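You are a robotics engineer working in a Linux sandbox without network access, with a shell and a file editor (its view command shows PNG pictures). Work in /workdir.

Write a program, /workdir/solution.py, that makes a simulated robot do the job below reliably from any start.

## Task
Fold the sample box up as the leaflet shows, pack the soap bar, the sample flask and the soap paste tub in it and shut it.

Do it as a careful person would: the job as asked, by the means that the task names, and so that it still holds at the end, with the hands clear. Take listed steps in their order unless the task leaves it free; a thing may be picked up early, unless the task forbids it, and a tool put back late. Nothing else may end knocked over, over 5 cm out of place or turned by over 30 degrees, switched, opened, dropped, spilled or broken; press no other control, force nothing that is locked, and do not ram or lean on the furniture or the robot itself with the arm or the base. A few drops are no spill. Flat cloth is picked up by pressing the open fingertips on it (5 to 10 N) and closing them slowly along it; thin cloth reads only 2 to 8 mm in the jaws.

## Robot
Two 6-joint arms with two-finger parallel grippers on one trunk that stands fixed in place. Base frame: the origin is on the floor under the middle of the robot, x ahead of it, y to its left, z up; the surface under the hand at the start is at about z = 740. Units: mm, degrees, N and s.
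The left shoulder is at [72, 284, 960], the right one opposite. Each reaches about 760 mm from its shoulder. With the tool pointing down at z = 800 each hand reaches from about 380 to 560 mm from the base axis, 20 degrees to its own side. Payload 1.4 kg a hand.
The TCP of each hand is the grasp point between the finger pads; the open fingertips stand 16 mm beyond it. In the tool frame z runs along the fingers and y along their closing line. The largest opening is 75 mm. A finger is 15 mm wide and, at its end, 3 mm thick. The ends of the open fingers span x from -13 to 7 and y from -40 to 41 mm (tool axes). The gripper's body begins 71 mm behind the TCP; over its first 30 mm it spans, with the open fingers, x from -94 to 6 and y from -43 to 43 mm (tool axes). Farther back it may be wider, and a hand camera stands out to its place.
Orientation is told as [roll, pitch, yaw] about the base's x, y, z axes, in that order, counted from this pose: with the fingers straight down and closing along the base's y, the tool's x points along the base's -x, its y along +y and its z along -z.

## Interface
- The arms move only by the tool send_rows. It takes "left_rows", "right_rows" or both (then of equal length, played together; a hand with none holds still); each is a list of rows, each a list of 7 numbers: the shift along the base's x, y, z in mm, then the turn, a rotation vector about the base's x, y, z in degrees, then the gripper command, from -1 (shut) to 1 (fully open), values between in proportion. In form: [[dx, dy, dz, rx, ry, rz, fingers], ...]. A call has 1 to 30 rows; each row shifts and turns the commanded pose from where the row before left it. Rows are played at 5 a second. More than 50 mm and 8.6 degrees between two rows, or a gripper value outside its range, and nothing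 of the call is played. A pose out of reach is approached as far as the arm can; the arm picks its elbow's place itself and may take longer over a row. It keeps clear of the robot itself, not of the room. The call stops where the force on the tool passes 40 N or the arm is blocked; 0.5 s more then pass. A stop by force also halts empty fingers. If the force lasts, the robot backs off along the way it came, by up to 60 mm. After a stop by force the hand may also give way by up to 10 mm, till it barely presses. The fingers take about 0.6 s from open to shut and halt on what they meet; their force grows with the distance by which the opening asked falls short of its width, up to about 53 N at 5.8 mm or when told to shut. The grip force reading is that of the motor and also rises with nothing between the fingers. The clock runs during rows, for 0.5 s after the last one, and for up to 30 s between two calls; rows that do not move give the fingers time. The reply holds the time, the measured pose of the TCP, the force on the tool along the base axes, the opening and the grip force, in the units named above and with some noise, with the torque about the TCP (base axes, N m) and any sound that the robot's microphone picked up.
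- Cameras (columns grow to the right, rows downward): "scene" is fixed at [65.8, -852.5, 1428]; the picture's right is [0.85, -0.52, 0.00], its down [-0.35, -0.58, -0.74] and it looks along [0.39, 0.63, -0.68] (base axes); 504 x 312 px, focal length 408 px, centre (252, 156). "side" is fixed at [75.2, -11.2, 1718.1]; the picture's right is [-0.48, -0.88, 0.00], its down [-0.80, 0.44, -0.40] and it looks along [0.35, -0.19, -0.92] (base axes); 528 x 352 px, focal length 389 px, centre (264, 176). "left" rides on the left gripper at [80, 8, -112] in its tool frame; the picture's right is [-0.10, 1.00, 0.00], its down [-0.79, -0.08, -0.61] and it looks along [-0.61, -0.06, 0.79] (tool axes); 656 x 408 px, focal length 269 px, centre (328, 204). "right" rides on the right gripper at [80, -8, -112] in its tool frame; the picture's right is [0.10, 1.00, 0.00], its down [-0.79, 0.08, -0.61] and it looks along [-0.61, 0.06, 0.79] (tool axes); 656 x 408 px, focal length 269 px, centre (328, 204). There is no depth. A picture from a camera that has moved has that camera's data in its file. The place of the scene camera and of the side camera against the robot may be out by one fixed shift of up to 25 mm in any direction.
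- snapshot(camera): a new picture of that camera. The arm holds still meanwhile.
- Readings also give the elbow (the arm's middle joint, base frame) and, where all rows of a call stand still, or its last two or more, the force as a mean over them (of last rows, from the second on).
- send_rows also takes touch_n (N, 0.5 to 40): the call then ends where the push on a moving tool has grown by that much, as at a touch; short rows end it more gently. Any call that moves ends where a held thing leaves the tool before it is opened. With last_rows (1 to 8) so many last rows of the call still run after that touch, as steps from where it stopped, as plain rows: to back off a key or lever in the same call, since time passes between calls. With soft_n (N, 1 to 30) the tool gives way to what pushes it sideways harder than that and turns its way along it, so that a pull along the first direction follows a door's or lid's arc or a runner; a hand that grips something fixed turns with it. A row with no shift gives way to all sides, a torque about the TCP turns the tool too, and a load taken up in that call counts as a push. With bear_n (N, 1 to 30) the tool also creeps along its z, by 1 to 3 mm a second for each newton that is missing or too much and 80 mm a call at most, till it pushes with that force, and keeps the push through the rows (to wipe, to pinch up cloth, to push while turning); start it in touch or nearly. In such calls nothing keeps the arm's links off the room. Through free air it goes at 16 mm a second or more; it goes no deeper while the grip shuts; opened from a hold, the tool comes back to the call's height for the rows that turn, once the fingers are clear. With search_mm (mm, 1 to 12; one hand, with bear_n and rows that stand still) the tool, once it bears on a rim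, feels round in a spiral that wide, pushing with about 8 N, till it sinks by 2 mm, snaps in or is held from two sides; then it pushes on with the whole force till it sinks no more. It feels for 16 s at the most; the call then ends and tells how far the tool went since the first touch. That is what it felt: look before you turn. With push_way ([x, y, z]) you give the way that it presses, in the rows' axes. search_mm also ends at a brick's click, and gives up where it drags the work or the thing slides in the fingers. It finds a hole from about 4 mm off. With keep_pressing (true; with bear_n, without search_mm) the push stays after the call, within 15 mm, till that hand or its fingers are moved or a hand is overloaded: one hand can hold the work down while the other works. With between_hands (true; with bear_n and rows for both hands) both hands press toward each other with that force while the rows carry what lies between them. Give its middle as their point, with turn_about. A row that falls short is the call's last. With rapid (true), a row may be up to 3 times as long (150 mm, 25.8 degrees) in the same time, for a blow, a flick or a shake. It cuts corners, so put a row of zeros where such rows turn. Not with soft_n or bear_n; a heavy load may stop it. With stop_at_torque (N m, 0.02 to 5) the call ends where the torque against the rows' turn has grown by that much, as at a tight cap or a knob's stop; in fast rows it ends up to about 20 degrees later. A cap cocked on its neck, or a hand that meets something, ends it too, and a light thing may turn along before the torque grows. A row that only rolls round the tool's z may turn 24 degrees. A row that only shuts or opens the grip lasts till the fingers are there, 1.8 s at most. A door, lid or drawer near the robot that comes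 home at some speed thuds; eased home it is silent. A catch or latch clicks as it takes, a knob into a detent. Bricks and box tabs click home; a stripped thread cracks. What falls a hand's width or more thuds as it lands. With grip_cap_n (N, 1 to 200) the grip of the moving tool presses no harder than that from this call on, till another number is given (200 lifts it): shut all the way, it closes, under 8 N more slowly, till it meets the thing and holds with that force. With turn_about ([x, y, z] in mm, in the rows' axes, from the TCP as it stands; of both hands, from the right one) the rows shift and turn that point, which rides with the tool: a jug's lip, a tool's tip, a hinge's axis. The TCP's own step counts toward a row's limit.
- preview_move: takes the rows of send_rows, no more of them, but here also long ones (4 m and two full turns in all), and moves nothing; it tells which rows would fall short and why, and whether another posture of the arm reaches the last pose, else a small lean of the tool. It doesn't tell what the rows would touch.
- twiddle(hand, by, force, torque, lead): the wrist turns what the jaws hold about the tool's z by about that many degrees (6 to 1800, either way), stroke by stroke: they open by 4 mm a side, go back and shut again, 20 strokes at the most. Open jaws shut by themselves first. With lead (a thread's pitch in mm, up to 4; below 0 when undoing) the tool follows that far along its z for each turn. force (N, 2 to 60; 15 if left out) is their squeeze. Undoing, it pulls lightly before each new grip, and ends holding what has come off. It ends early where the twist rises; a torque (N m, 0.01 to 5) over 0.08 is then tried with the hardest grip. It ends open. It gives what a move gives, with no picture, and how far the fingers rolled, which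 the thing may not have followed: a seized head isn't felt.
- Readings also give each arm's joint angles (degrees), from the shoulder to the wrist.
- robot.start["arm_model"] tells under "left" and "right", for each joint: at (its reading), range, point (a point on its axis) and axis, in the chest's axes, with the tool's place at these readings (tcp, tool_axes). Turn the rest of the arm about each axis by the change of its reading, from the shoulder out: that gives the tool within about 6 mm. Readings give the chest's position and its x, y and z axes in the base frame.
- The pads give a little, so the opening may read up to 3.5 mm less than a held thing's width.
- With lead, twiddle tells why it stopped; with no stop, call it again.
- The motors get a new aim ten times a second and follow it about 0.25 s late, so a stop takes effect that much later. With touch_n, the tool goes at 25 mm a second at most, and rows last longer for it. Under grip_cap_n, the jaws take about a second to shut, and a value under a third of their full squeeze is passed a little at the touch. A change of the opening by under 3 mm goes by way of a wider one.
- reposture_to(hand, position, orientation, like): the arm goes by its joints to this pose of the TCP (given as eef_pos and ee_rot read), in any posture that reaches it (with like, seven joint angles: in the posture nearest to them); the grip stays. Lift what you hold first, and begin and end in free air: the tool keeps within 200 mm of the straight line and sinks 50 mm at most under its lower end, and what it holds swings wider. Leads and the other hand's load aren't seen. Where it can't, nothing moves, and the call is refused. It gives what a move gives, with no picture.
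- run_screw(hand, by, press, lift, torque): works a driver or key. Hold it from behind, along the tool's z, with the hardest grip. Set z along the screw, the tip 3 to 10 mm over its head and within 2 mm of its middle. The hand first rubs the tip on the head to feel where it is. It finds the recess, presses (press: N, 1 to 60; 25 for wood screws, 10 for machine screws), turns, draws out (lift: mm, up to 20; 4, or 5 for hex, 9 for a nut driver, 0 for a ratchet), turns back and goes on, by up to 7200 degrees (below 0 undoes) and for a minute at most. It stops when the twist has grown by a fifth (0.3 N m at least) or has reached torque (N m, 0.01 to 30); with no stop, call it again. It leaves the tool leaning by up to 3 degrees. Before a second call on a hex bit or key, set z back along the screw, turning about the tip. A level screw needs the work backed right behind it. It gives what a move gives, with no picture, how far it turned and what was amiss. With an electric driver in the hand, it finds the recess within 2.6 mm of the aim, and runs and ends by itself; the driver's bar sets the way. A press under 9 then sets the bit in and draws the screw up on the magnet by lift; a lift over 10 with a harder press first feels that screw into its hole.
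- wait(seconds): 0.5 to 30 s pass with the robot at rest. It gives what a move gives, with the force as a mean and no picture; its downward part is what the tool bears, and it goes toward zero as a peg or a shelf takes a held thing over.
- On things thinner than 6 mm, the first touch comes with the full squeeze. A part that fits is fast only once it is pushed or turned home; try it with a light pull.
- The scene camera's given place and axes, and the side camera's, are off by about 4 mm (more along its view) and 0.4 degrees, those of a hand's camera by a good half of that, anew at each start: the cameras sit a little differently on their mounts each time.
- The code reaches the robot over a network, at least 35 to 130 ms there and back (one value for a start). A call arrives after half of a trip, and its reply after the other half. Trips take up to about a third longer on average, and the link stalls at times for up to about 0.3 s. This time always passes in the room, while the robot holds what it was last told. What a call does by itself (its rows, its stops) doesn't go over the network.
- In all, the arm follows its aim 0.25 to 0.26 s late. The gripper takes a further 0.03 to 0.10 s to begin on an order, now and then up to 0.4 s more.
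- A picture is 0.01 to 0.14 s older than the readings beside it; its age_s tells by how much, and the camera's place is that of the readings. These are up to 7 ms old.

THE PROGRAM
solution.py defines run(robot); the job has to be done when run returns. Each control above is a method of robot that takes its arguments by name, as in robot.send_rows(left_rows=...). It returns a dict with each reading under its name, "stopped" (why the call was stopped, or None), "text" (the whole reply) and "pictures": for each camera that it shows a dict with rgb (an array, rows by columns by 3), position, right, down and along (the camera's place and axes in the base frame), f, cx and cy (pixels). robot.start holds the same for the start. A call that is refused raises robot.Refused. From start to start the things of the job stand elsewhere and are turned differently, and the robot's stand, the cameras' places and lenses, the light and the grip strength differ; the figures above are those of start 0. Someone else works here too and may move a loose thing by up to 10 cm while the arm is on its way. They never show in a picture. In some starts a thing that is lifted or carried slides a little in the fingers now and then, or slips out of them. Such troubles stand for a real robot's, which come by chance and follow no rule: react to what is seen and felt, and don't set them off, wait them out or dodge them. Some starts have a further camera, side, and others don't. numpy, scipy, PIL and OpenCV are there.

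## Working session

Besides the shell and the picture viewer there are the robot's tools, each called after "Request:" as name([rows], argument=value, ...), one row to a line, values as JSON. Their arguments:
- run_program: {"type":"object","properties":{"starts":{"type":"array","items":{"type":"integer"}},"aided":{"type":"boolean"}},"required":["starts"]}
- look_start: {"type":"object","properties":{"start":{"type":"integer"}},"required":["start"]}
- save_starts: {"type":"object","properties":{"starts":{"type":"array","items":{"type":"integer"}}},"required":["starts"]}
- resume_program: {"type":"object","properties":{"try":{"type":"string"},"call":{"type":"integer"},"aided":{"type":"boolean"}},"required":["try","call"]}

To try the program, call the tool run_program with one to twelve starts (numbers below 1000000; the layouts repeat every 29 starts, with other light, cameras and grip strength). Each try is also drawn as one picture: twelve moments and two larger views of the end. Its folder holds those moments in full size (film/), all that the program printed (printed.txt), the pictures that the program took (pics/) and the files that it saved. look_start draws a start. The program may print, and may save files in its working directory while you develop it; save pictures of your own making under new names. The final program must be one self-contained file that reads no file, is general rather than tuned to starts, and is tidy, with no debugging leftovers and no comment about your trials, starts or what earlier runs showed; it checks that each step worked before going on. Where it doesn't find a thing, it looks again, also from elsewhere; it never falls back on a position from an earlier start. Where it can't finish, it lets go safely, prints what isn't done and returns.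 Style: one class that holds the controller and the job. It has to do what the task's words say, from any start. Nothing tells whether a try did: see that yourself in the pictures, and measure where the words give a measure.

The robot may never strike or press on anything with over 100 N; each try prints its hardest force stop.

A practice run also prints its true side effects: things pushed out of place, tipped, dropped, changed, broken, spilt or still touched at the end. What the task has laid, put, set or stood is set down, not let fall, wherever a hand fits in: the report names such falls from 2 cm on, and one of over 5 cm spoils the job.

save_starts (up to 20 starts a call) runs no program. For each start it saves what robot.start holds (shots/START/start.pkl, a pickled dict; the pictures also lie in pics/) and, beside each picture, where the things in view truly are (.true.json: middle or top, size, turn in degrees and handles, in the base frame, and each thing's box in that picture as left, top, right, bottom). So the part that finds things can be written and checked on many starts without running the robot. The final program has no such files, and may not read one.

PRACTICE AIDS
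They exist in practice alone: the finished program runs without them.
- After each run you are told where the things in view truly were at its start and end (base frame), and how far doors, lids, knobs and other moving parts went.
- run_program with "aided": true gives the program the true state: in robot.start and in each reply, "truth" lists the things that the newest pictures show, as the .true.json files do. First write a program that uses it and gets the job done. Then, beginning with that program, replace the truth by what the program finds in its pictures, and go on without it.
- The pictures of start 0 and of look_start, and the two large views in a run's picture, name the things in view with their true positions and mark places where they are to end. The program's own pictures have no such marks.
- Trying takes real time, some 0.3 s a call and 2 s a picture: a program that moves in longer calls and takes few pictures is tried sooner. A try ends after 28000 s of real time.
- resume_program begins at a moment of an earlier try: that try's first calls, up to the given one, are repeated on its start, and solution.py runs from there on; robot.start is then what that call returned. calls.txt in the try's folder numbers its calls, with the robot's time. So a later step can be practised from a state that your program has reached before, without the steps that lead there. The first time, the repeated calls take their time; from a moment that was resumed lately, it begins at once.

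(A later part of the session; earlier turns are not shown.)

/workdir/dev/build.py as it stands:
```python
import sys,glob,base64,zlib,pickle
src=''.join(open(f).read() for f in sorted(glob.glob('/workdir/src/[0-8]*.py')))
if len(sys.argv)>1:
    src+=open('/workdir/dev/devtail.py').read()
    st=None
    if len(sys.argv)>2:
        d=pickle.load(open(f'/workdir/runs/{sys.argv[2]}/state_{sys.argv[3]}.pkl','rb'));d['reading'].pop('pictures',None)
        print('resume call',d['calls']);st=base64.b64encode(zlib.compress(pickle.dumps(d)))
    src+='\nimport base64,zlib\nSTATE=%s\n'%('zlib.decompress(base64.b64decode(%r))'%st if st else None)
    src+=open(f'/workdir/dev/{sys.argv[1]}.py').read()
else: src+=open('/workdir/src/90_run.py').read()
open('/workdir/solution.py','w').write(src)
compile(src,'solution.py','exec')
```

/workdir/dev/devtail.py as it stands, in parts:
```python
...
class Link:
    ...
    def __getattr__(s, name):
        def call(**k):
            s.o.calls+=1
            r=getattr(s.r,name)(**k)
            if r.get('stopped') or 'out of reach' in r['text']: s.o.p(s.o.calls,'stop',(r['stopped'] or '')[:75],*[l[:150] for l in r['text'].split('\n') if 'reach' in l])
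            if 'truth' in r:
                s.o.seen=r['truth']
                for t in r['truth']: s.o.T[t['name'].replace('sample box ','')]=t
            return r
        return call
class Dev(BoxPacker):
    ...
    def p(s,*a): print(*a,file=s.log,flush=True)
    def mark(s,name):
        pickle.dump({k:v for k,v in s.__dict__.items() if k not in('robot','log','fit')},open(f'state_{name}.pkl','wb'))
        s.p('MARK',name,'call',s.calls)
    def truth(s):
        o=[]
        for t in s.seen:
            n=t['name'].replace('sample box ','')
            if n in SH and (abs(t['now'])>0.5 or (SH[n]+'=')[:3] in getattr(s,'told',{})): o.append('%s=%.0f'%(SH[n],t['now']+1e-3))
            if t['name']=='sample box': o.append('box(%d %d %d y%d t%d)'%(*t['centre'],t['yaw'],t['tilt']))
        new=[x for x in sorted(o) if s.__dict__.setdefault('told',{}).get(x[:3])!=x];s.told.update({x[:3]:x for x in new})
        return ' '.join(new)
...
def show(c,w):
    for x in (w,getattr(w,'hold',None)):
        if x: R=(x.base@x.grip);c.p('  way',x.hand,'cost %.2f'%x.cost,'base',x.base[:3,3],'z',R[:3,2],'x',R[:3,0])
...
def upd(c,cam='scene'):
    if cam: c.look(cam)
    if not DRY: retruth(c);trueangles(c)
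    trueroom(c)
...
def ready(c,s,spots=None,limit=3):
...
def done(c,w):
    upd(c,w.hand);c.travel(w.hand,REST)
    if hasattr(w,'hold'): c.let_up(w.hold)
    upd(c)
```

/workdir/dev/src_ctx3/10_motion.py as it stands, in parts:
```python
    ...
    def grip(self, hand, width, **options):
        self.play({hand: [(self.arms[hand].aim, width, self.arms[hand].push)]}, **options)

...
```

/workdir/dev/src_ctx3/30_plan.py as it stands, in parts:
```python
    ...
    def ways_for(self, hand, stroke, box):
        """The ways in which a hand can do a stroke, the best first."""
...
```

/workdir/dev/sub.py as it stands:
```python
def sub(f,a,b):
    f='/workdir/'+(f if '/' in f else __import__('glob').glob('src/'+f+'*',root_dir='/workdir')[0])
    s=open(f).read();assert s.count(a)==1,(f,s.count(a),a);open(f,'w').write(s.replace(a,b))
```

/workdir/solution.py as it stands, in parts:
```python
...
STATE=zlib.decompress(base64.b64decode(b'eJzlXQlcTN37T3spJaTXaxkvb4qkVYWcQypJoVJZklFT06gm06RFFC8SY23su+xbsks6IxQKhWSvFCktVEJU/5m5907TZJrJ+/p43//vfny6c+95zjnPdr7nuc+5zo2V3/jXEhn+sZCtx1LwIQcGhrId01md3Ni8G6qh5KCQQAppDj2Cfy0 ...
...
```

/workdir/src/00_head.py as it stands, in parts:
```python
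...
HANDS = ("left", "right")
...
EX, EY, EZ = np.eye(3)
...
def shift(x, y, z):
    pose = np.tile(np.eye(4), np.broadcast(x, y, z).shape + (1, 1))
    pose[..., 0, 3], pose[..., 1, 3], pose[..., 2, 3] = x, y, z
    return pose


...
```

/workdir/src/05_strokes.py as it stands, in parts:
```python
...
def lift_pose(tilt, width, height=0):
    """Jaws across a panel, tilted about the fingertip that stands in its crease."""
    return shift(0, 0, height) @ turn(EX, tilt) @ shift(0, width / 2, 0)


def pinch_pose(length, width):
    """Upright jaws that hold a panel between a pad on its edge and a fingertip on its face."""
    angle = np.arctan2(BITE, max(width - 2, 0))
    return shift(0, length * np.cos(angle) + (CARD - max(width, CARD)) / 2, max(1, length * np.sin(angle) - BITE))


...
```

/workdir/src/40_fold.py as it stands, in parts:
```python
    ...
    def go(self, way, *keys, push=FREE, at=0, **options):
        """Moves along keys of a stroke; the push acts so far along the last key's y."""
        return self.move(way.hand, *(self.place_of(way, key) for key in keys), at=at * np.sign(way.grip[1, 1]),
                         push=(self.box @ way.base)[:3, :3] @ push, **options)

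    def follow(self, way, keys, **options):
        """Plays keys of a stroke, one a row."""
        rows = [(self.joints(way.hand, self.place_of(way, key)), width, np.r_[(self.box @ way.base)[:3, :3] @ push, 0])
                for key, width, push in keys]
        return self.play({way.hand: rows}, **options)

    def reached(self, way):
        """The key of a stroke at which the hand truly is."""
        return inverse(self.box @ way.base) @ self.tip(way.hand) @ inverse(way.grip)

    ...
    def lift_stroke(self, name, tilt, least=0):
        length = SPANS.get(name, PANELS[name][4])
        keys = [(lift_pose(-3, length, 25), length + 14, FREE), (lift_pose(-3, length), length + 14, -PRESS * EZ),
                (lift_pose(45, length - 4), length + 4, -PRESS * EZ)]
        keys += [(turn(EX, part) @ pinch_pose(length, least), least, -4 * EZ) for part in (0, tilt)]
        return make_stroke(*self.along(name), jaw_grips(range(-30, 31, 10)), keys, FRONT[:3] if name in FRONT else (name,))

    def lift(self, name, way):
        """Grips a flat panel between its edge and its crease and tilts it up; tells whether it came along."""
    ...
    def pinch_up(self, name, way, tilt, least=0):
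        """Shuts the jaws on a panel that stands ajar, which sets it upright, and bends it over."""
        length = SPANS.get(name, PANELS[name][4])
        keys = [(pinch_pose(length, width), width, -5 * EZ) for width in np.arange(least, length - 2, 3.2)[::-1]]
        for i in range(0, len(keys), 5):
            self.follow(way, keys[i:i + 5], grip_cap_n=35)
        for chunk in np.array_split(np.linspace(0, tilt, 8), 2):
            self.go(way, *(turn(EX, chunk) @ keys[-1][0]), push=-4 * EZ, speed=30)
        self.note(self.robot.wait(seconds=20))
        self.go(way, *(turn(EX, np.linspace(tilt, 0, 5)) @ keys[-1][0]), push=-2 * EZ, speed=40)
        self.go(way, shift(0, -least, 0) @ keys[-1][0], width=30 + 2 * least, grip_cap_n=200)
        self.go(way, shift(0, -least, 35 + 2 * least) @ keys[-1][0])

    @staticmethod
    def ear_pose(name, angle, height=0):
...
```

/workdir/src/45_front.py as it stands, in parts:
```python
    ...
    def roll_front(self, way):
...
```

```bash
cd /workdir && dev/k | cut -c1-150
```

```text
= left front ear 0 125
91 269.5 R aim[-93 -114 23] e[0.5 -0.3 0.6] F[0 1 0] w2.8 g25 Lfe=-0 Ls=87 box(422 90 742 y34 t0)
93 272.7 R aim[-70 -107 25] e[-0.6 -0.1 -0.2] F[-5 0 4] w2.8 g24 Lfe=37 box(422 89 742 y34 t0)
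94 275.4 R aim[-57 -84 25] e[0.1 0.2 -0.2] F[-5 -1 4] w2.8 g24 Lfe=80
95 278.0 R aim[-63 -58 25] e[1. 0.8 -0.7] F[8 2 4] w2.8 g24 Lfe=124
97 291.4 R aim[-58 -88 25] e[0.9 -0.1 0.6] F[7 0 3] w2.8 g24 Lfe=75 box(421 89 742 y34 t0)
99 293.2 R aim[-58 -88 25] e[1.6 -0.2 1.2] F[7 0 0] w30.4 g0 Lfe=74 Ls=84
= right front ear 0 50
108 308.9 L aim[93 -114 26] e[-0.1 -1. 1.9] F[-2 4 1] w2.4 g24 Rfe=0 Rs=87 box(422 89 742 y34 t0)
110 311.3 L aim[83 -113 27] e[0.7 -0.5 -0.7] F[-4 4 8] w2.4 g23 Rfe=14 Rs=88
111 312.7 L aim[73 -109 27] e[0.9 -1.2 -0.7] F[-5 5 8] w2.4 g24 Rfe=32
112 314.1 L aim[65 -101 28] e[1.8 -2.4 -0.6] F[-5 4 7] w2.4 g24 Rfe=49
114 326.4 L aim[75 -109 27] e[-0.6 -0. -0.7] F[4 -5 5] w2.4 g24 Rfe=31
115 327.4 L aim[75 -109 27] e[0.7 -0.5 1.6] F[0 0 -2] w2.4 g24 Rfe=30
116 328.4 L aim[75 -109 27] e[0.7 -0.6 1.8] F[0 -2 -1] w30.4 g0 Rfe=27 Rs=84
=to 4 [-315. -35. -12.]
=moved [-0.9 -2.7 0. 0. 0. 0.2]
= right front ear 27.4 125
133 358.5 R aim[76 -110 28] e[-1. 0.8 -6.1] F[1 0 4] w2.6 g24 Rfe=28 Rs=86 box(384 74 742 y33 t0)
134 359.5 R aim[76 -110 28] e[-1.9 0.6 -8.] F[2 -1 9] w2.6 g24
135 361.5 R aim[63 -98 28] e[-8.5 1.9 -7.7] F[4 0 4] w2.6 g24 Rfe=54 box(378 75 742 y31 t0)
136 363.8 R aim[57 -78 29] e[-10.3 2.3 -7.8] F[-4 -2 4] w2.6 g24 Rfe=88 Rs=85
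137 366.0 R aim[63 -58 28] e[-9.8 2.4 -7.4] F[-6 -2 7] w2.6 g24 Rfe=122 box(378 76 741 y31 t0)
139 379.4 R aim[58 -88 29] e[-10.3 1.3 -8.8] F[-6 0 8] w2.6 g24 Rfe=73 box(378 75 742 y31 t0)
140 380.4 R aim[58 -88 29] e[-8.9 1. -7.3] F[-5 0 1] w2.6 g24 Rfe=72 box(379 75 742 y31 t0)
141 381.9 R aim[58 -88 29] e[-8.6 1.5 -6.6] F[0 1 0] w30.1 g0 Rs=84 box(379 76 742 y31 t0)
= right back ear 0 125
148 394.4 L aim[93 114 23] e[-2. 0.4 -1.3] F[1 2 2] w2.5 g24 Rbe=0 Rs=86 box(378 74 742 y31 t0)
149 395.6 L aim[93 114 23] e[-2.5 0.2 -2.8] F[0 1 10] w2.5 g24 Rs=87 box(378 74 741 y31 t0)
150 398.0 L aim[70 107 25] e[-1.9 0.6 -2.5] F[-4 4 9] w2.5 g24 Rbe=37 Rs=86
151 400.6 L aim[57 84 25] e[-4.2 1.1 -3.7] F[0 -2 9] w2.5 g24 Rbe=80 Rs=89
152 403.3 L aim[63 58 25] e[-5.1 1.2 -3.3] F[2 -3 6] w2.5 g24 Rbe=121
154 416.7 L aim[58 88 25] e[-3.6 -1.1 -2.7] F[-2 3 7] w2.6 g24 Rbe=76 Rs=87 box(378 74 742 y31 t0)
155 417.9 L aim[58 88 25] e[-4.1 0. -0.6] F[-2 3 0] w2.6 g24 Rbe=75
156 418.9 L aim[58 88 25] e[-3.8 -0.5 -0.4] F[-2 1 0] w30.5 g0 Rbe=73 Rs=84 box(378 74 741 y31 t0)
= left back ear 0 50
165 432.9 L aim[-93 114 23] e[1.3 0.3 1.3] F[2 0 0] w2.3 g25 Lbe=-0 Ls=87 box(380 75 742 y31 t0)
167 435.4 L aim[-83 113 24] e[0.7 -0.8 0.5] F[1 -1 0] w2.3 g24 Lbe=13 box(381 72 742 y30 t0)
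168 436.8 L aim[-73 109 24] e[0.4 0.1 -0.6] F[1 -4 4] w2.3 g24 Lbe=29 box(380 69 742 y29 t1)
169 438.2 L aim[-65 101 25] e[1. 0.1 -0.7] F[2 -1 6] w2.3 g24 Lbe=46 box(380 69 742 y29 t0)
171 450.4 L aim[-75 109 24] e[2.1 -1.1 -0.2] F[0 3 5] w2.3 g24 Lbe=28 box(380 69 742 y28 t0)
172 451.4 L aim[-75 109 24] e[2.3 -0.6 0.5] F[0 3 0] w2.3 g24 Lbe=27
173 452.4 L aim[-75 109 24] e[2.2 -1. 0.7] F[-1 3 0] w30.2 g0 Lbe=25 Ls=84 box(380 69 741 y28 t0)
= left back ear 25.4 125
178 stop right hand out of reach, approached as far as the arm can: row 17 (row 17: the arm would meet the other arm; short by 9.0 mm and 1.0 degrees)
182 468.2 R aim[-77 111 24] e[4. 3.1 1.8] F[-3 -3 1] w2.2 g24 Lbe=26 Ls=86 box(384 70 742 y28 t0)
183 469.2 R aim[-77 111 24] e[3.6 3. -0.2] F[-3 -1 7] w2.2 g24 box(384 69 741 y29 t0)
184 471.3 R aim[-63 98 25] e[5.8 1.2 -0.2] F[-4 -3 7] w2.2 g24 Lbe=56
185 473.6 R aim[-57 78 25] e[7.8 -1.5 -1.3] F[7 4 5] w2.2 g24 Lbe=91 Ls=88
186 475.9 R aim[-63 58 25] e[6.8 -4. -0.8] F[5 2 6] w2.2 g25 Lbe=125
188 489.3 R aim[-58 88 25] e[7.4 -0.4 -1.3] F[-5 -4 6] w2.2 g24 Lbe=76 box(384 69 742 y29 t0)
189 490.3 R aim[-58 88 25] e[5.6 0.2 0.] F[-4 -4 1] w2.2 g24 Lbe=75 box(383 68 742 y28 t0)
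190 491.3 R aim[-58 88 25] e[1.4 0.7 0.3] F[-2 -2 1] w30.6 g0 Lbe=74 Ls=84 box(380 67 741 y28 t0)
MARK ears call 194
```

```bash
cd /workdir && sed -n 176,182p runs/047_start18/calls.txt | cut -c1-150; cat > /tmp/e.py <<'E'
exec(open('dev/sub.py').read())
sub('dev/devtail.py','''            s.o.calls+=1
            r=getattr(s.r,name)(**k)
''','''            try: r=getattr(s.r,name)(**k)
            except s.Refused as e: s.o.p('!! refused',name,str(e)[:150]);raise
            s.o.calls+=1
''')
import pickle
E
python3 /tmp/e.py
cat > dev/k <<'E'
#!/bin/bash
d=$(ls -dt /workdir/runs/* | head -1); if [ $# = 0 ] && [ "$d" = "$(cat /workdir/tmp/lastk 2>/dev/null)" ]; then echo "no new run"; exit; fi; echo $d > /workdir/tmp/lastk
/workdir/dev/l "$@" | grep -E "[a-z]=|^=|stop|MARK|!!|click|thud|sound" | sed -E 's/ (bw|lid|flap|Lw|Rw|fw|wt|iw)=-?[01]\b//g'
E
dev/k >/dev/null
python3 - <<'E'
import pickle
f='/workdir/runs/047_start18/state_ears.pkl';d=pickle.load(open(f,'rb'));d['calls']=193;pickle.dump(d,open(f,'wb'))
E
python3 dev/build.py h3 047_start18 ears
```

```text
176 457.0 s send_rows
177 457.1 s snapshot
178 461.1 s send_rows
179 462.1 s reposture_to
180 465.3 s send_rows
181 468.2 s send_rows
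182 469.2 s send_rows
resume call 193
```

Request:
resume_program(try="047_start18", call=193, aided=true)

```text
start 18: the program ran to its end; ended at 672 s after 74 calls; force stops 0; side effects: none; picture: runs/048_start18/film.png
truly, at the start (base frame, mm): sample box middle [424.0, 93.0, 741.0], turned 34.0 degrees; soap bar middle [553.0, -139.0, 751.0], turned -49.0 degrees; sample box inside top [423.0, 94.0, 743.0], turned 34.0 degrees; sample flask middle [683.0, -185.0, 750.0], turned 19.0 degrees; soap paste tub middle [652.0, -53.0, 750.0], turned 60.0 degrees; sample box left back ear middle [269.0, 117.0, 741.0], turned to 0.0 degrees (shut 90.0, open 0.0); sample box back wall middle [365.0, 181.0, 741.0], turned to -0.0 degrees (shut 90.0, open 0.0); sample box left side middle [328.0, 29.0, 741.0], turned to 0.0 degrees (shut 90.0, open 0.0); sample box left lid wing middle [220.0, 209.0, 741.0], turned to 0.0 degrees (shut 90.0, open 0.0); sample box left front ear middle [388.0, -61.0, 741.0], turned to -0.0 degrees (shut 90.0, open 0.0); sample box lid middle [309.0, 265.0, 741.0], turned to 0.0 degrees (shut 90.0, open 0.0); sample box front wall middle [483.0, 5.0, 741.0], turned to -0.0 degrees (shut 90.0, open 0.0); sample box right back ear middle [462.0, 245.0, 741.0], turned to 0.0 degrees (shut 90.0, open 0.0); sample box right side middle [521.0, 157.0, 741.0], turned to 0.0 degrees (shut 90.0, open 0.0); sample box wall top middle [499.0, -19.0, 741.0], turned to -0.0 degrees (shut 90.0, open 0.0); sample box right lid wing middle [396.0, 327.0, 741.0], turned to 0.0 degrees (shut 90.0, open 0.0)
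truly, at the end (base frame, mm): sample box middle [374.0, 76.0, 742.0], turned 28.0 degrees; soap bar middle [553.0, -139.0, 751.0], turned -49.0 degrees; sample box inside top [373.0, 77.0, 743.0], turned 28.0 degrees; sample flask middle [683.0, -185.0, 750.0], turned 19.0 degrees; soap paste tub middle [652.0, -53.0, 750.0], turned 60.0 degrees; sample box lid flap middle [233.0, 345.0, 742.0], turned to 0.0 degrees (shut 90.0, open 0.0); sample box right lid wing middle [370.0, 311.0, 742.0], turned to 0.2 degrees (shut 90.0, open 0.0); sample box lid middle [278.0, 260.0, 741.0], turned to 0.0 degrees (shut 90.0, open 0.0); sample box right back ear middle [394.0, 184.0, 769.0], turned to 71.9 degrees (shut 90.0, open 0.0); sample box back wall middle [324.0, 170.0, 742.0], turned to -0.0 degrees (shut 90.0, open 0.0); sample box left lid wing middle [182.0, 213.0, 742.0], turned to 0.5 degrees (shut 90.0, open 0.0); sample box left back ear middle [274.0, 121.0, 769.0], turned to 74.1 degrees (shut 90.0, open 0.0); box folding leaflet middle [584.0, 322.0, 873.0], turned -45.0 degrees; sample box right side middle [457.0, 119.0, 766.0], turned to 83.8 degrees (shut 90.0, open 0.0); sample box left side middle [290.0, 32.0, 766.0], turned to 83.8 degrees (shut 90.0, open 0.0); sample box left front ear middle [355.0, -32.0, 769.0], turned to 73.0 degrees (shut 90.0, open 0.0)
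truly, parts that move: sample box left back ear turns from 90 (shut) to 0 (open) degrees: 0 at the start, -0.9 to 126.9 on the way, 74.1 at the end; sample box back wall turns from 90 (shut) to 0 (open) degrees: -0 at the start, -0.7 to 0.6 on the way, -0 at the end; sample box left side turns from 90 (shut) to 0 (open) degrees: 0 at the start, 0 to 88.7 on the way, 83.8 at the end; sample box left lid wing turns from 90 (shut) to 0 (open) degrees: 0 at the start, 0 to 0.5 on the way, 0.5 at the end; sample box left front ear turns from 90 (shut) to 0 (open) degrees: -0 at the start, -0.9 to 124.9 on the way, 73 at the end; sample box lid turns from 90 (shut) to 0 (open) degrees: 0 at the start, -0.1 to 0.4 on the way, 0 at the end; sample box front wall turns from 90 (shut) to 0 (open) degrees: -0 at the start, -2.7 to 1.6 on the way, 0.6 at the end; sample box right back ear turns from 90 (shut) to 0 (open) degrees: 0 at the start, -1 to 123 on the way, 71.9 at the end
```

```bash
cd /workdir && dev/k | cut -c1-150
```

```text
194 look scene Lbe=75 box(379 66 741 y28 t0)
199 506.1 R aim[0 -160 4] e[-3.8 2.1 -1.1] F[-1 -1 15] w48.5 g6 Lbe=74 Rbe=72 box(378 67 742 y28 t0)
202 516.5 R aim[0 -153 19] e[-4.5 3.9 -2.5] F[-3 0 25] w42.4 g17 iw=47 wt=2
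204 538.1 R aim[0 -153 19] e[-4.4 2.2 -1.3] F[-3 -1 25] w47.7 g0 Lfe=73 box(378 66 742 y28 t0) iw=23
205 541.3 R aim[0 -162 5] e[-3.2 -2.1 0.1] F[3 1 3] w49.5 g0 iw=19
206 542.9 R aim[0 -165 11] e[-2.1 -0.7 -0.4] F[1 0 2] w29.8 g3 box(379 66 742 y28 t0) iw=25
207 stop stopped in row 5 (right hand): the held thing left the tool; the commanded 
209 547.1 R aim[-2 -163 27] e[0. 0. 0.] F[0 0 0] w13.3 g0 box(374 74 741 y28 t0) iw=26
212 552.9 R aim[0 -110 21] e[-2.9 7.4 -15.2] F[-5 -3 2] w0.3 g30
MARK hooked call 219
221 590.6 L aim[-12 -110 7] e[-2.5 -2.1 3.3] F[1 0 3] w70.2 g0 iw=24
222 591.7 L aim[-12 -110 7] e[-2.7 -2.1 1.4] F[-1 2 3] w70.2 g0 iw=21
224 594.5 L aim[-12 -110 1] e[-1.5 -3.4 1.7] F[2 -4 10] w70.2 g0 box(374 73 743 y28 t1) fw=-3 iw=8 wt=-6
226 596.5 L aim[-12 -110 1] e[-1.3 -6.7 -0.7] F[1 -2 16] w59.6 g0 box(374 74 742 y28 t0) iw=7
227 597.9 L aim[-12 -110 1] e[-1.8 -5.5 -4.4] F[0 -3 18] w59.6 g1 box(374 74 741 y28 t0) iw=5
228 599.9 L aim[-12 -110 1] e[-1.4 -6. -4.6] F[-2 2 18] w44.9 g6 box(374 75 742 y28 t0) iw=7 wt=-4
229 601.0 L aim[-12 -110 1] e[-1. -5.6 -4.8] F[-1 1 18] w51.3 g0 box(375 74 742 y28 t0) iw=5
230 605.0 L aim[-12 -107 2] e[-2.9 -7.5 -1.8] F[-2 4 6] w52.2 g0 box(374 76 742 y28 t0) iw=13
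231 606.6 L aim[-12 -117 7] e[-0.2 -0.2 -4.8] F[-3 6 4] w39.3 g0 wt=-2
232 608.2 L aim[-12 -119 18] e[2.7 6.3 -10.1] F[2 -1 -2] w23.5 g0 box(374 77 742 y28 t0) iw=14
MARK raised call 240
259 661.3 L aim[-12 -78 9] e[3.1 9.7 -13.3] F[0 -2 24] w0.0 g43 box(372 79 741 y28 t0)
MARK front call 267
```

```bash
cd /workdir && grep -n "^207" runs/048_start18/log.txt | cut -c1-300; cat > /tmp/e.py <<'E'
exec(open('dev/sub.py').read())
sub('40','''        for i in range(0, len(keys), 5):
            self.follow(way, keys[i:i + 5], grip_cap_n=35)''','''        for key in keys:
            if not self.follow(way, [key], grip_cap_n=35):
                return False''')
sub('40','''35 + 2 * least) @ keys[-1][0])
''','''35 + 2 * least) @ keys[-1][0])
        return True
''')
E
python3 /tmp/e.py
cat > dev/h3.py <<'E'
def run(robot):
    c=Dev(robot,STATE);upd(c)
    if c.angles['inner wall']<20:
        n='inner wall';w=ready(c,c.lift_stroke(n,55),None,2);c.lift(n,w)
        if not c.pinch_up(n,w,55): return
        done(c,w);c.mark('hooked')
    if c.angles['front wall']<20:
        n='front wall';c.w=w=ready(c,c.lift_stroke(n,40,14),None,3);c.lift(n,w)
        if not c.pinch_up(n,w,40,14): return
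        upd(c);c.mark('raised')
    c.roll_front(c.w);done(c,c.w)
    c.mark('front')
E
python3 dev/build.py h3 047_start18 ears; python3 dev/dry.py 18
```

```text
14:207 stop stopped in row 5 (right hand): the held thing left the tool; the commanded 
resume call 193
dry ok 2s
```

Request:
resume_program(try="047_start18", call=193, aided=true)

```text
start 18: the program ran to its end; ended at 554 s after 23 calls; force stops 0; side effects: none; picture: runs/049_start18/film.png
truly, at the start (base frame, mm): sample box middle [424.0, 93.0, 741.0], turned 34.0 degrees; soap bar middle [553.0, -139.0, 751.0], turned -49.0 degrees; sample box inside top [423.0, 94.0, 743.0], turned 34.0 degrees; sample flask middle [683.0, -185.0, 750.0], turned 19.0 degrees; soap paste tub middle [652.0, -53.0, 750.0], turned 60.0 degrees; sample box left back ear middle [269.0, 117.0, 741.0], turned to 0.0 degrees (shut 90.0, open 0.0); sample box back wall middle [365.0, 181.0, 741.0], turned to -0.0 degrees (shut 90.0, open 0.0); sample box left side middle [328.0, 29.0, 741.0], turned to 0.0 degrees (shut 90.0, open 0.0); sample box left lid wing middle [220.0, 209.0, 741.0], turned to 0.0 degrees (shut 90.0, open 0.0); sample box left front ear middle [388.0, -61.0, 741.0], turned to -0.0 degrees (shut 90.0, open 0.0); sample box lid middle [309.0, 265.0, 741.0], turned to 0.0 degrees (shut 90.0, open 0.0); sample box front wall middle [483.0, 5.0, 741.0], turned to -0.0 degrees (shut 90.0, open 0.0); sample box right back ear middle [462.0, 245.0, 741.0], turned to 0.0 degrees (shut 90.0, open 0.0); sample box right side middle [521.0, 157.0, 741.0], turned to 0.0 degrees (shut 90.0, open 0.0); sample box wall top middle [499.0, -19.0, 741.0], turned to -0.0 degrees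 (shut 90.0, open 0.0); sample box right lid wing middle [396.0, 327.0, 741.0], turned to 0.0 degrees (shut 90.0, open 0.0)
truly, at the end (base frame, mm): sample box middle [372.0, 79.0, 741.0], turned 29.0 degrees; soap bar middle [553.0, -139.0, 751.0], turned -49.0 degrees; sample box inside top [371.0, 80.0, 743.0], turned 29.0 degrees; sample flask middle [683.0, -185.0, 750.0], turned 19.0 degrees; soap paste tub middle [652.0, -53.0, 750.0], turned 60.0 degrees; sample box inner wall middle [449.0, -61.0, 753.0], turned to 26.2 degrees (shut 90.0, open 0.0); sample box wall top middle [437.0, -39.0, 742.0], turned to 1.1 degrees (shut 90.0, open 0.0); sample box front wall middle [423.0, -15.0, 742.0], turned to 0.5 degrees (shut 90.0, open 0.0); sample box left front ear middle [356.0, -29.0, 769.0], turned to 73.2 degrees (shut 90.0, open 0.0); sample box right front ear middle [473.0, 34.0, 769.0], turned to 71.8 degrees (shut 90.0, open 0.0); sample box left side middle [290.0, 33.0, 766.0], turned to 83.9 degrees (shut 90.0, open 0.0); sample box right side middle [455.0, 124.0, 766.0], turned to 84.0 degrees (shut 90.0, open 0.0); sample box left back ear middle [272.0, 121.0, 769.0], turned to 74.3 degrees (shut 90.0, open 0.0); sample box right back ear middle [390.0, 187.0, 769.0], turned to 72.1 degrees (shut 90.0, open 0.0); sample box back wall middle [321.0, 172.0, 742.0], turned to 0.1 degrees (shut 90.0, open 0.0); sample box lid middle [273.0, 260.0, 742.0], turned to -0.1 degrees (shut 90.0, open 0.0)
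truly, parts that move: sample box left back ear turns from 90 (shut) to 0 (open) degrees: 0 at the start, 0 to 74.5 on the way, 74.3 at the end; sample box back wall turns from 90 (shut) to 0 (open) degrees: -0 at the start, -0 to 0.1 on the way, 0.1 at the end; sample box left side turns from 90 (shut) to 0 (open) degrees: 0 at the start, 0 to 84.1 on the way, 83.9 at the end; sample box left lid wing turns from 90 (shut) to 0 (open) degrees: 0 at the start, 0 to 0.5 on the way, 0.5 at the end; sample box left front ear turns from 90 (shut) to 0 (open) degrees: -0 at the start, -0 to 73.6 on the way, 73.2 at the end; sample box lid turns from 90 (shut) to 0 (open) degrees: 0 at the start, -0.1 to 0.1 on the way, -0.1 at the end; sample box front wall turns from 90 (shut) to 0 (open) degrees: -0 at the start, -0.8 to 0.5 on the way, 0.5 at the end; sample box right back ear turns from 90 (shut) to 0 (open) degrees: 0 at the start, 0 to 72.5 on the way, 72.1 at the end
```

```bash
cd /workdir && dev/k | cut -c1-150
```

```text
194 look scene Lbe=75 box(379 66 741 y28 t0)
199 506.3 R aim[0 -160 4] e[-3.2 1.6 -1.1] F[-1 -1 14] w48.9 g6 Lbe=74 Rbe=72 box(378 66 742 y28 t0)
202 516.8 R aim[0 -153 19] e[-4.2 3.7 -2.6] F[-2 -1 24] w42.2 g16 iw=47 wt=2
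204 538.4 R aim[0 -153 19] e[-4.1 1.9 -1.7] F[-2 0 24] w47.6 g0 iw=23
205 541.6 R aim[0 -162 5] e[-3.4 -2.4 0.4] F[3 0 3] w49.3 g0 Lfe=73 iw=20
207 543.7 R aim[0 -162 6] e[-3.1 -1.5 0.3] F[4 0 3] w38.7 g3 iw=21
208 544.5 R aim[0 -163 8] e[-3. -1.4 -0.1] F[1 0 2] w36.0 g2 iw=22
209 545.8 R aim[0 -164 9] e[-3.2 -1. 0.4] F[-1 0 2] w32.4 g2 box(379 65 742 y28 t0) iw=24
210 547.1 R aim[0 -165 11] e[-3.5 -1.2 -0.4] F[-1 0 1] w29.0 g4 iw=26
211 548.5 R aim[0 -165 13] e[-3.6 -1.3 -1.5] F[-2 0 2] w26.7 g4 iw=27
212 549.3 R aim[0 -165 16] e[-3.7 -1.7 -1.5] F[-2 0 0] w23.6 g4 iw=30
213 550.6 R aim[0 -165 19] e[-3.7 -0.7 -0.8] F[1 -1 1] w19.8 g6 box(379 65 741 y28 t0) iw=34 wt=2
214 stop stopped in row 1 (right hand): the held thing left the tool; the commanded 
215 stop stopped (right hand): the held thing left the tool; the commanded pose is n
216 553.5 R aim[0 -158 36] e[0. 0. 0.] F[0 1 0] w15.8 g0 box(372 79 741 y29 t0) iw=26
```

```bash
cd /workdir && cat > /tmp/e.py <<'E'
exec(open('dev/sub.py').read())
sub('dev/devtail.py','''            if r.get('stopped') or 'out of reach' in r['text']: s.o.p(s.o.calls,'stop',(r['stopped'] or '')[:75],*[l[:150] for l in r['text'].split('\\n') if 'reach' in l])
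''','')
sub('dev/devtail.py','''            return r
        return call''','''            if r.get('stopped') or 'out of reach' in r['text']: s.o.p(s.o.calls,'stop',(r['stopped'] or '')[8:62],*[l[:150] for l in r['text'].split('\\n') if 'reach' in l],*['w%.1f g%.0f'%(r[h+'_width'],r[h+'_gripper_force']) for h in HANDS],s.o.truth())
            return r
        return call''')
E
python3 /tmp/e.py;python3 dev/build.py h3 047_start18 ears; python3 dev/dry.py 18; ls runs/049_start18 runs/049_start18/*/ | head -60 | tr '\n' ' '
```

```text
resume call 193
dry ok 2s
runs/049_start18: calls.txt film film.png log.txt moves.pk pics printed.txt solution.py v194_scene.pkl  runs/049_start18/film/: 00_497s.png 01_497s.png 02_497s.png 03_497s.png 04_497s.png 05_497s.png 06_497s.png 07_537s.png 08_537s.png 09_537s.png 10_554s.png 11_554s.png  runs/049_start18/pics/: 232_scene.json 232_scene.png 233_scene.json 233_scene.png 
```

Request:
resume_program(try="047_start18", call=193, aided=true)

```text
start 18: the program ran to its end; ended at 553 s after 24 calls; force stops 0; side effects: sample box inner is still touched; picture: runs/050_start18/film.png
truly, at the start (base frame, mm): sample box middle [424.0, 93.0, 741.0], turned 34.0 degrees; soap bar middle [553.0, -139.0, 751.0], turned -49.0 degrees; sample box inside top [423.0, 94.0, 743.0], turned 34.0 degrees; sample flask middle [683.0, -185.0, 750.0], turned 19.0 degrees; soap paste tub middle [652.0, -53.0, 750.0], turned 60.0 degrees; sample box left back ear middle [269.0, 117.0, 741.0], turned to 0.0 degrees (shut 90.0, open 0.0); sample box back wall middle [365.0, 181.0, 741.0], turned to -0.0 degrees (shut 90.0, open 0.0); sample box left side middle [328.0, 29.0, 741.0], turned to 0.0 degrees (shut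 90.0, open 0.0); sample box left lid wing middle [220.0, 209.0, 741.0], turned to 0.0 degrees (shut 90.0, open 0.0); sample box left front ear middle [388.0, -61.0, 741.0], turned to -0.0 degrees (shut 90.0, open 0.0); sample box lid middle [309.0, 265.0, 741.0], turned to 0.0 degrees (shut 90.0, open 0.0); sample box front wall middle [483.0, 5.0, 741.0], turned to -0.0 degrees (shut 90.0, open 0.0); sample box right back ear middle [462.0, 245.0, 741.0], turned to 0.0 degrees (shut 90.0, open 0.0); sample box right side middle [521.0, 157.0, 741.0], turned to 0.0 degrees (shut 90.0, open 0.0); sample box wall top middle [499.0, -19.0, 741.0], turned to -0.0 degrees (shut 90.0, open 0.0); sample box right lid wing middle [396.0, 327.0, 741.0], turned to 0.0 degrees (shut 90.0, open 0.0)
truly, at the end (base frame, mm): sample box middle [374.0, 73.0, 741.0], turned 28.0 degrees; soap bar middle [553.0, -139.0, 751.0], turned -49.0 degrees; sample box inside top [373.0, 74.0, 743.0], turned 28.0 degrees; sample flask middle [683.0, -185.0, 750.0], turned 19.0 degrees; soap paste tub middle [652.0, -53.0, 750.0], turned 60.0 degrees; sample box inner wall middle [448.0, -68.0, 753.0], turned to 26.5 degrees (shut 90.0, open 0.0); sample box wall top middle [436.0, -46.0, 742.0], turned to 1.4 degrees (shut 90.0, open 0.0); sample box front wall middle [423.0, -21.0, 742.0], turned to 0.3 degrees (shut 90.0, open 0.0); sample box left front ear middle [356.0, -35.0, 769.0], turned to 73.3 degrees (shut 90.0, open 0.0); sample box right front ear middle [474.0, 26.0, 769.0], turned to 71.9 degrees (shut 90.0, open 0.0); sample box left side middle [291.0, 29.0, 766.0], turned to 83.9 degrees (shut 90.0, open 0.0); sample box right side middle [458.0, 116.0, 766.0], turned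 to 84.0 degrees (shut 90.0, open 0.0); sample box left back ear middle [275.0, 117.0, 769.0], turned to 74.3 degrees (shut 90.0, open 0.0); sample box right back ear middle [394.0, 181.0, 769.0], turned to 72.2 degrees (shut 90.0, open 0.0); sample box back wall middle [325.0, 167.0, 742.0], turned to 0.0 degrees (shut 90.0, open 0.0); sample box lid middle [278.0, 257.0, 742.0], turned to -0.0 degrees (shut 90.0, open 0.0)
truly, parts that move: sample box left back ear turns from 90 (shut) to 0 (open) degrees: 0 at the start, 0 to 74.5 on the way, 74.3 at the end; sample box back wall turns from 90 (shut) to 0 (open) degrees: -0 at the start, -0 to 0.1 on the way, 0 at the end; sample box left side turns from 90 (shut) to 0 (open) degrees: 0 at the start, 0 to 84.1 on the way, 83.9 at the end; sample box left lid wing turns from 90 (shut) to 0 (open) degrees: 0 at the start, 0 to 0.5 on the way, 0.5 at the end; sample box left front ear turns from 90 (shut) to 0 (open) degrees: -0 at the start, -0 to 73.6 on the way, 73.3 at the end; sample box lid turns from 90 (shut) to 0 (open) degrees: 0 at the start, 0 to 0.1 on the way, -0 at the end; sample box front wall turns from 90 (shut) to 0 (open) degrees: -0 at the start, -0.7 to 0.4 on the way, 0.3 at the end; sample box right back ear turns from 90 (shut) to 0 (open) degrees: 0 at the start, 0 to 72.5 on the way, 72.2 at the end
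```

```bash
cd /workdir && dev/k | cut -c1-150 | tail -n +9
```

```text
209 545.6 R aim[0 -163 8] e[-3.2 -1.9 0.5] F[2 1 2] w35.0 g2 iw=25
210 546.9 R aim[0 -164 9] e[-3.1 -1.5 0.1] F[0 0 1] w32.7 g3 iw=27
211 547.7 R aim[0 -165 11] e[-3. -1.1 0.2] F[-1 -1 1] w29.0 g3 box(380 64 742 y28 t0) iw=29
212 548.5 R aim[0 -165 13] e[-3.3 -1.1 -0.1] F[-2 -1 1] w26.4 g5 box(380 64 741 y28 t0) iw=32
213 549.3 R aim[0 -165 16] e[-3.5 -1.4 -0.6] F[-1 0 2] w23.3 g6 iw=34
214 550.1 R aim[0 -165 19] e[-3.6 -0.5 -0.9] F[1 0 3] w19.9 g12 iw=37 wt=2
215 stop in row 1 (right hand): the held thing left the tool; t w30.4 g0 w16.3 g0 box(374 73 741 y28 t0) iw=27
```

```bash
cd /workdir && cat > dev/h4.py <<'E'
def run(robot):
    c=Dev(robot,STATE);upd(c)
    n='inner wall';w=c.ways_for('left',c.lift_stroke(n,55),c.box)[0];show(c,w);c.lift(n,w)
    if not c.pinch_up(n,w,55): return
    done(c,w);c.mark('hooked')
E
python3 dev/build.py h4 047_start18 ears; python3 dev/dry.py 18; grep way tmp/dry/log.txt
```

```text
resume call 193
Traceback (most recent call last):
  File "/workdir/dev/dry.py", line 24, in <module>
    try: G['run'](R());print('dry ok %.0fs'%(time.time()-t))
         ~~~~~~~~^^^^^
  File "/workdir/solution.py", line 1156, in run
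    n='inner wall';w=c.ways_for('left',c.lift_stroke(n,55),c.box)[0];show(c,w);c.lift(n,w)
                     ~~~~~~~~~~~~~~~~~~~~~~~~~~~~~~~~~~~~~~~~~~~~^^^
IndexError: list index out of range
```

Request:
resume_program(try="047_start18", call=193, aided=true)

```text
start 18: the program crashed; ended at 497 s after 0 calls; force stops 0; side effects: none; picture: runs/051_start18/film.png
truly, at the start (base frame, mm): sample box middle [424.0, 93.0, 741.0], turned 34.0 degrees; soap bar middle [553.0, -139.0, 751.0], turned -49.0 degrees; sample box inside top [423.0, 94.0, 743.0], turned 34.0 degrees; sample flask middle [683.0, -185.0, 750.0], turned 19.0 degrees; soap paste tub middle [652.0, -53.0, 750.0], turned 60.0 degrees; sample box left back ear middle [269.0, 117.0, 741.0], turned to 0.0 degrees (shut 90.0, open 0.0); sample box back wall middle [365.0, 181.0, 741.0], turned to -0.0 degrees (shut 90.0, open 0.0); sample box left side middle [328.0, 29.0, 741.0], turned to 0.0 degrees (shut 90.0, open 0.0); sample box left lid wing middle [220.0, 209.0, 741.0], turned to 0.0 degrees (shut 90.0, open 0.0); sample box left front ear middle [388.0, -61.0, 741.0], turned to -0.0 degrees (shut 90.0, open 0.0); sample box lid middle [309.0, 265.0, 741.0], turned to 0.0 degrees (shut 90.0, open 0.0); sample box front wall middle [483.0, 5.0, 741.0], turned to -0.0 degrees (shut 90.0, open 0.0); sample box right back ear middle [462.0, 245.0, 741.0], turned to 0.0 degrees (shut 90.0, open 0.0); sample box right side middle [521.0, 157.0, 741.0], turned to 0.0 degrees (shut 90.0, open 0.0); sample box wall top middle [499.0, -19.0, 741.0], turned to -0.0 degrees (shut 90.0, open 0.0); sample box right lid wing middle [396.0, 327.0, 741.0], turned to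 0.0 degrees (shut 90.0, open 0.0)
truly, at the end (base frame, mm): sample box middle [379.0, 66.0, 741.0], turned 28.0 degrees; soap bar middle [553.0, -139.0, 751.0], turned -49.0 degrees; sample box inside top [378.0, 67.0, 743.0], turned 28.0 degrees; sample flask middle [683.0, -185.0, 750.0], turned 19.0 degrees; soap paste tub middle [652.0, -53.0, 750.0], turned 60.0 degrees; sample box right back ear middle [399.0, 174.0, 769.0], turned to 72.5 degrees (shut 90.0, open 0.0); sample box lid middle [282.0, 249.0, 742.0], turned to -0.0 degrees (shut 90.0, open 0.0); sample box left back ear middle [279.0, 110.0, 769.0], turned to 74.5 degrees (shut 90.0, open 0.0); sample box right lid wing middle [375.0, 301.0, 742.0], turned to 0.1 degrees (shut 90.0, open 0.0); sample box back wall middle [329.0, 160.0, 742.0], turned to 0.0 degrees (shut 90.0, open 0.0); sample box lid flap middle [237.0, 335.0, 741.0], turned to 0.0 degrees (shut 90.0, open 0.0); sample box left lid wing middle [187.0, 203.0, 742.0], turned to 0.5 degrees (shut 90.0, open 0.0); sample box right side middle [462.0, 109.0, 766.0], turned to 84.0 degrees (shut 90.0, open 0.0); sample box left front ear middle [360.0, -42.0, 769.0], turned to 73.6 degrees (shut 90.0, open 0.0); box folding leaflet middle [584.0, 322.0, 873.0], turned -45.0 degrees; sample box left side middle [295.0, 22.0, 766.0], turned to 84.1 degrees (shut 90.0, open 0.0)
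truly, parts that move: sample box left back ear turns from 90 (shut) to 0 (open) degrees: 0 at the start, 0 to 74.5 on the way, 74.5 at the end; sample box back wall turns from 90 (shut) to 0 (open) degrees: -0 at the start, -0 to -0 on the way, 0 at the end; sample box left side turns from 90 (shut) to 0 (open) degrees: 0 at the start, 0 to 84.1 on the way, 84.1 at the end; sample box left lid wing turns from 90 (shut) to 0 (open) degrees: 0 at the start, 0 to 0.5 on the way, 0.5 at the end; sample box left front ear turns from 90 (shut) to 0 (open) degrees: -0 at the start, -0 to 73.6 on the way, 73.6 at the end; sample box lid turns from 90 (shut) to 0 (open) degrees: 0 at the start, 0 to 0 on the way, -0 at the end; sample box front wall turns from 90 (shut) to 0 (open) degrees: -0 at the start, -0 to -0 on the way, -0 at the end; sample box right back ear turns from 90 (shut) to 0 (open) degrees: 0 at the start, 0 to 72.5 on the way, 72.5 at the end
Traceback (most recent call last):
  File "solution.py", line 1
    syntax error
           ^^^^^
SyntaxError: invalid syntax
```

```bash
cd /workdir && dev/k | cut -c1-150 | tail -n +4
```

```text
awk: fatal: cannot open file `/workdir/runs/051_start18/log.txt' for reading: No such file or directory
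```

```bash
cd /workdir && cat > dev/h4.py <<'E'
def run(robot):
    c=Dev(robot,STATE);upd(c)
    n='inner wall';w=ready(c,c.lift_stroke(n,55),None,2);c.lift(n,w)
    for i in range(3):
        if c.pinch_up(n,w,55): break
        c.go(w,shift(0,0,30)@c.reached(w),width=52,grip_cap_n=200);upd(c,w.hand)
        c.go(w,lift_pose(0,52,30));c.go(w,lift_pose(0,52,1),push=-5*EZ)
    done(c,w);c.mark('hooked')
E
python3 dev/build.py h4 047_start18 ears; python3 dev/dry.py 18; grep way tmp/dry/log.txt
```

```text
resume call 193
dry ok 0s
  way right cost 1.74 base [  -0.  -137.4    1.8] z [ 0.3 -0.  -0.9] x [-0.9 -0.  -0.3]
```

Request:
resume_program(try="047_start18", call=193, aided=true)

```text
start 18: the program ran to its end; ended at 582 s after 52 calls; force stops 0; side effects: none; picture: runs/052_start18/film.png
truly, at the start (base frame, mm): sample box middle [424.0, 93.0, 741.0], turned 34.0 degrees; soap bar middle [553.0, -139.0, 751.0], turned -49.0 degrees; sample box inside top [423.0, 94.0, 743.0], turned 34.0 degrees; sample flask middle [683.0, -185.0, 750.0], turned 19.0 degrees; soap paste tub middle [652.0, -53.0, 750.0], turned 60.0 degrees; sample box left back ear middle [269.0, 117.0, 741.0], turned to 0.0 degrees (shut 90.0, open 0.0); sample box back wall middle [365.0, 181.0, 741.0], turned to -0.0 degrees (shut 90.0, open 0.0); sample box left side middle [328.0, 29.0, 741.0], turned to 0.0 degrees (shut 90.0, open 0.0); sample box left lid wing middle [220.0, 209.0, 741.0], turned to 0.0 degrees (shut 90.0, open 0.0); sample box left front ear middle [388.0, -61.0, 741.0], turned to -0.0 degrees (shut 90.0, open 0.0); sample box lid middle [309.0, 265.0, 741.0], turned to 0.0 degrees (shut 90.0, open 0.0); sample box front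 wall middle [483.0, 5.0, 741.0], turned to -0.0 degrees (shut 90.0, open 0.0); sample box right back ear middle [462.0, 245.0, 741.0], turned to 0.0 degrees (shut 90.0, open 0.0); sample box right side middle [521.0, 157.0, 741.0], turned to 0.0 degrees (shut 90.0, open 0.0); sample box wall top middle [499.0, -19.0, 741.0], turned to -0.0 degrees (shut 90.0, open 0.0); sample box right lid wing middle [396.0, 327.0, 741.0], turned to 0.0 degrees (shut 90.0, open 0.0)
truly, at the end (base frame, mm): sample box middle [375.0, 75.0, 742.0], turned 29.0 degrees; soap bar middle [553.0, -139.0, 751.0], turned -49.0 degrees; sample box inside top [374.0, 77.0, 743.0], turned 29.0 degrees; sample flask middle [683.0, -185.0, 750.0], turned 19.0 degrees; soap paste tub middle [652.0, -53.0, 750.0], turned 60.0 degrees; sample box right back ear middle [393.0, 184.0, 769.0], turned to 72.1 degrees (shut 90.0, open 0.0); sample box lid middle [275.0, 257.0, 741.0], turned to 0.1 degrees (shut 90.0, open 0.0); sample box left back ear middle [274.0, 118.0, 769.0], turned to 74.2 degrees (shut 90.0, open 0.0); sample box back wall middle [324.0, 169.0, 742.0], turned to 0.1 degrees (shut 90.0, open 0.0); sample box right lid wing middle [366.0, 311.0, 742.0], turned to 0.1 degrees (shut 90.0, open 0.0); sample box lid flap middle [229.0, 342.0, 742.0], turned to 0.0 degrees (shut 90.0, open 0.0); sample box left lid wing middle [181.0, 209.0, 742.0], turned to 0.4 degrees (shut 90.0, open 0.0); sample box right side middle [457.0, 121.0, 766.0], turned to 83.9 degrees (shut 90.0, open 0.0); sample box left side middle [293.0, 30.0, 766.0], turned to 83.9 degrees (shut 90.0, open 0.0); box folding leaflet middle [584.0, 322.0, 873.0], turned -45.0 degrees; sample box right front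 ear middle [475.0, 31.0, 769.0], turned to 71.8 degrees (shut 90.0, open 0.0)
truly, parts that move: sample box left back ear turns from 90 (shut) to 0 (open) degrees: 0 at the start, 0 to 74.5 on the way, 74.2 at the end; sample box back wall turns from 90 (shut) to 0 (open) degrees: -0 at the start, -0 to 0.1 on the way, 0.1 at the end; sample box left side turns from 90 (shut) to 0 (open) degrees: 0 at the start, 0 to 84.1 on the way, 83.9 at the end; sample box left lid wing turns from 90 (shut) to 0 (open) degrees: 0 at the start, 0 to 0.5 on the way, 0.4 at the end; sample box left front ear turns from 90 (shut) to 0 (open) degrees: -0 at the start, -0 to 73.6 on the way, 73.2 at the end; sample box lid turns from 90 (shut) to 0 (open) degrees: 0 at the start, 0 to 0.1 on the way, 0.1 at the end; sample box front wall turns from 90 (shut) to 0 (open) degrees: -0 at the start, -0.8 to 0.5 on the way, -0.7 at the end; sample box right back ear turns from 90 (shut) to 0 (open) degrees: 0 at the start, 0 to 72.5 on the way, 72.1 at the end
```

```bash
cd /workdir && dev/k | cut -c1-150 | tail -n +10
```

```text
211 547.9 R aim[0 -165 11] e[-3.1 -1.2 -0.2] F[-3 -1 1] w29.9 g4 iw=28
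212 549.2 R aim[0 -165 13] e[-3.4 -1.3 -0.3] F[-1 -1 2] w26.6 g4 box(379 64 741 y28 t0) iw=31
213 550.0 R aim[0 -165 16] e[-3.5 -1.1 -0.8] F[-3 1 1] w23.7 g5 iw=33
214 stop in row 1 (right hand): the held thing left the tool; t w30.4 g0 w19.2 g0 box(375 73 741 y29 t0) iw=25
220 556.6 R aim[0 -163 5] e[-6. -0.5 0.3] F[1 0 8] w52.1 g0 box(376 72 742 y29 t0) iw=24
222 stop in row 1 (right hand): the held thing left the tool; t w30.4 g0 w41.3 g1 box(376 72 742 y29 t0) iw=26
225 561.8 R aim[-2 -162 37] e[0.7 0.1 -0.8] F[0 0 -3] w52.3 g0 iw=25
228 564.0 R aim[0 -163 5] e[-10.9 -0.9 0.3] F[-1 1 10] w52.4 g0 iw=23
231 567.4 R aim[0 -163 8] e[-9.7 -0.4 -0.7] F[3 1 4] w35.9 g4 iw=25
232 568.2 R aim[0 -164 9] e[-9.4 -0.3 -0.2] F[2 0 2] w32.4 g4 box(378 71 741 y29 t0) iw=27
233 569.0 R aim[0 -165 11] e[-9.2 -0.2 -0.] F[-1 0 2] w29.1 g4 box(378 71 742 y29 t0) iw=30
234 569.8 R aim[0 -165 13] e[-9.1 -0.4 -0.3] F[-1 0 2] w26.3 g6 box(378 71 741 y29 t0) iw=32
235 570.6 R aim[0 -165 16] e[-9.5 -0.2 -0.6] F[-4 -1 2] w22.8 g4 iw=34 wt=2
236 stop in row 1 (right hand): the held thing left the tool; t w30.4 g0 w21.0 g0 box(375 77 742 y29 t0) iw=25
242 577.7 R aim[0 -163 5] e[-12. 1.2 -0.2] F[-1 -1 10] w52.3 g0
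MARK hooked call 245
```

```bash
cd /workdir && cat > /tmp/e.py <<'E'
exec(open('dev/sub.py').read())
sub('40','''        keys = [(pinch_pose(length, width), width, -5 * EZ) for width in np.arange(least, length - 2, 3.2)[::-1]]
        for key in keys:
            if not self.follow(way, [key], grip_cap_n=35):
                return False''','''        keys = [(pinch_pose(length, width), max(0, least - 2), -5 * EZ) for width in np.linspace(length - 8, least, 15)]
        self.grip(way.hand, keys[0][1], grip_cap_n=18)
        for i in range(0, 15, 5):
            if not self.follow(way, keys[i:i + 5], grip_cap_n=35):
                return False''')
E
python3 /tmp/e.py;python3 dev/build.py h3 047_start18 ears; python3 dev/dry.py 18
```

```text
resume call 193
dry ok 2s
```

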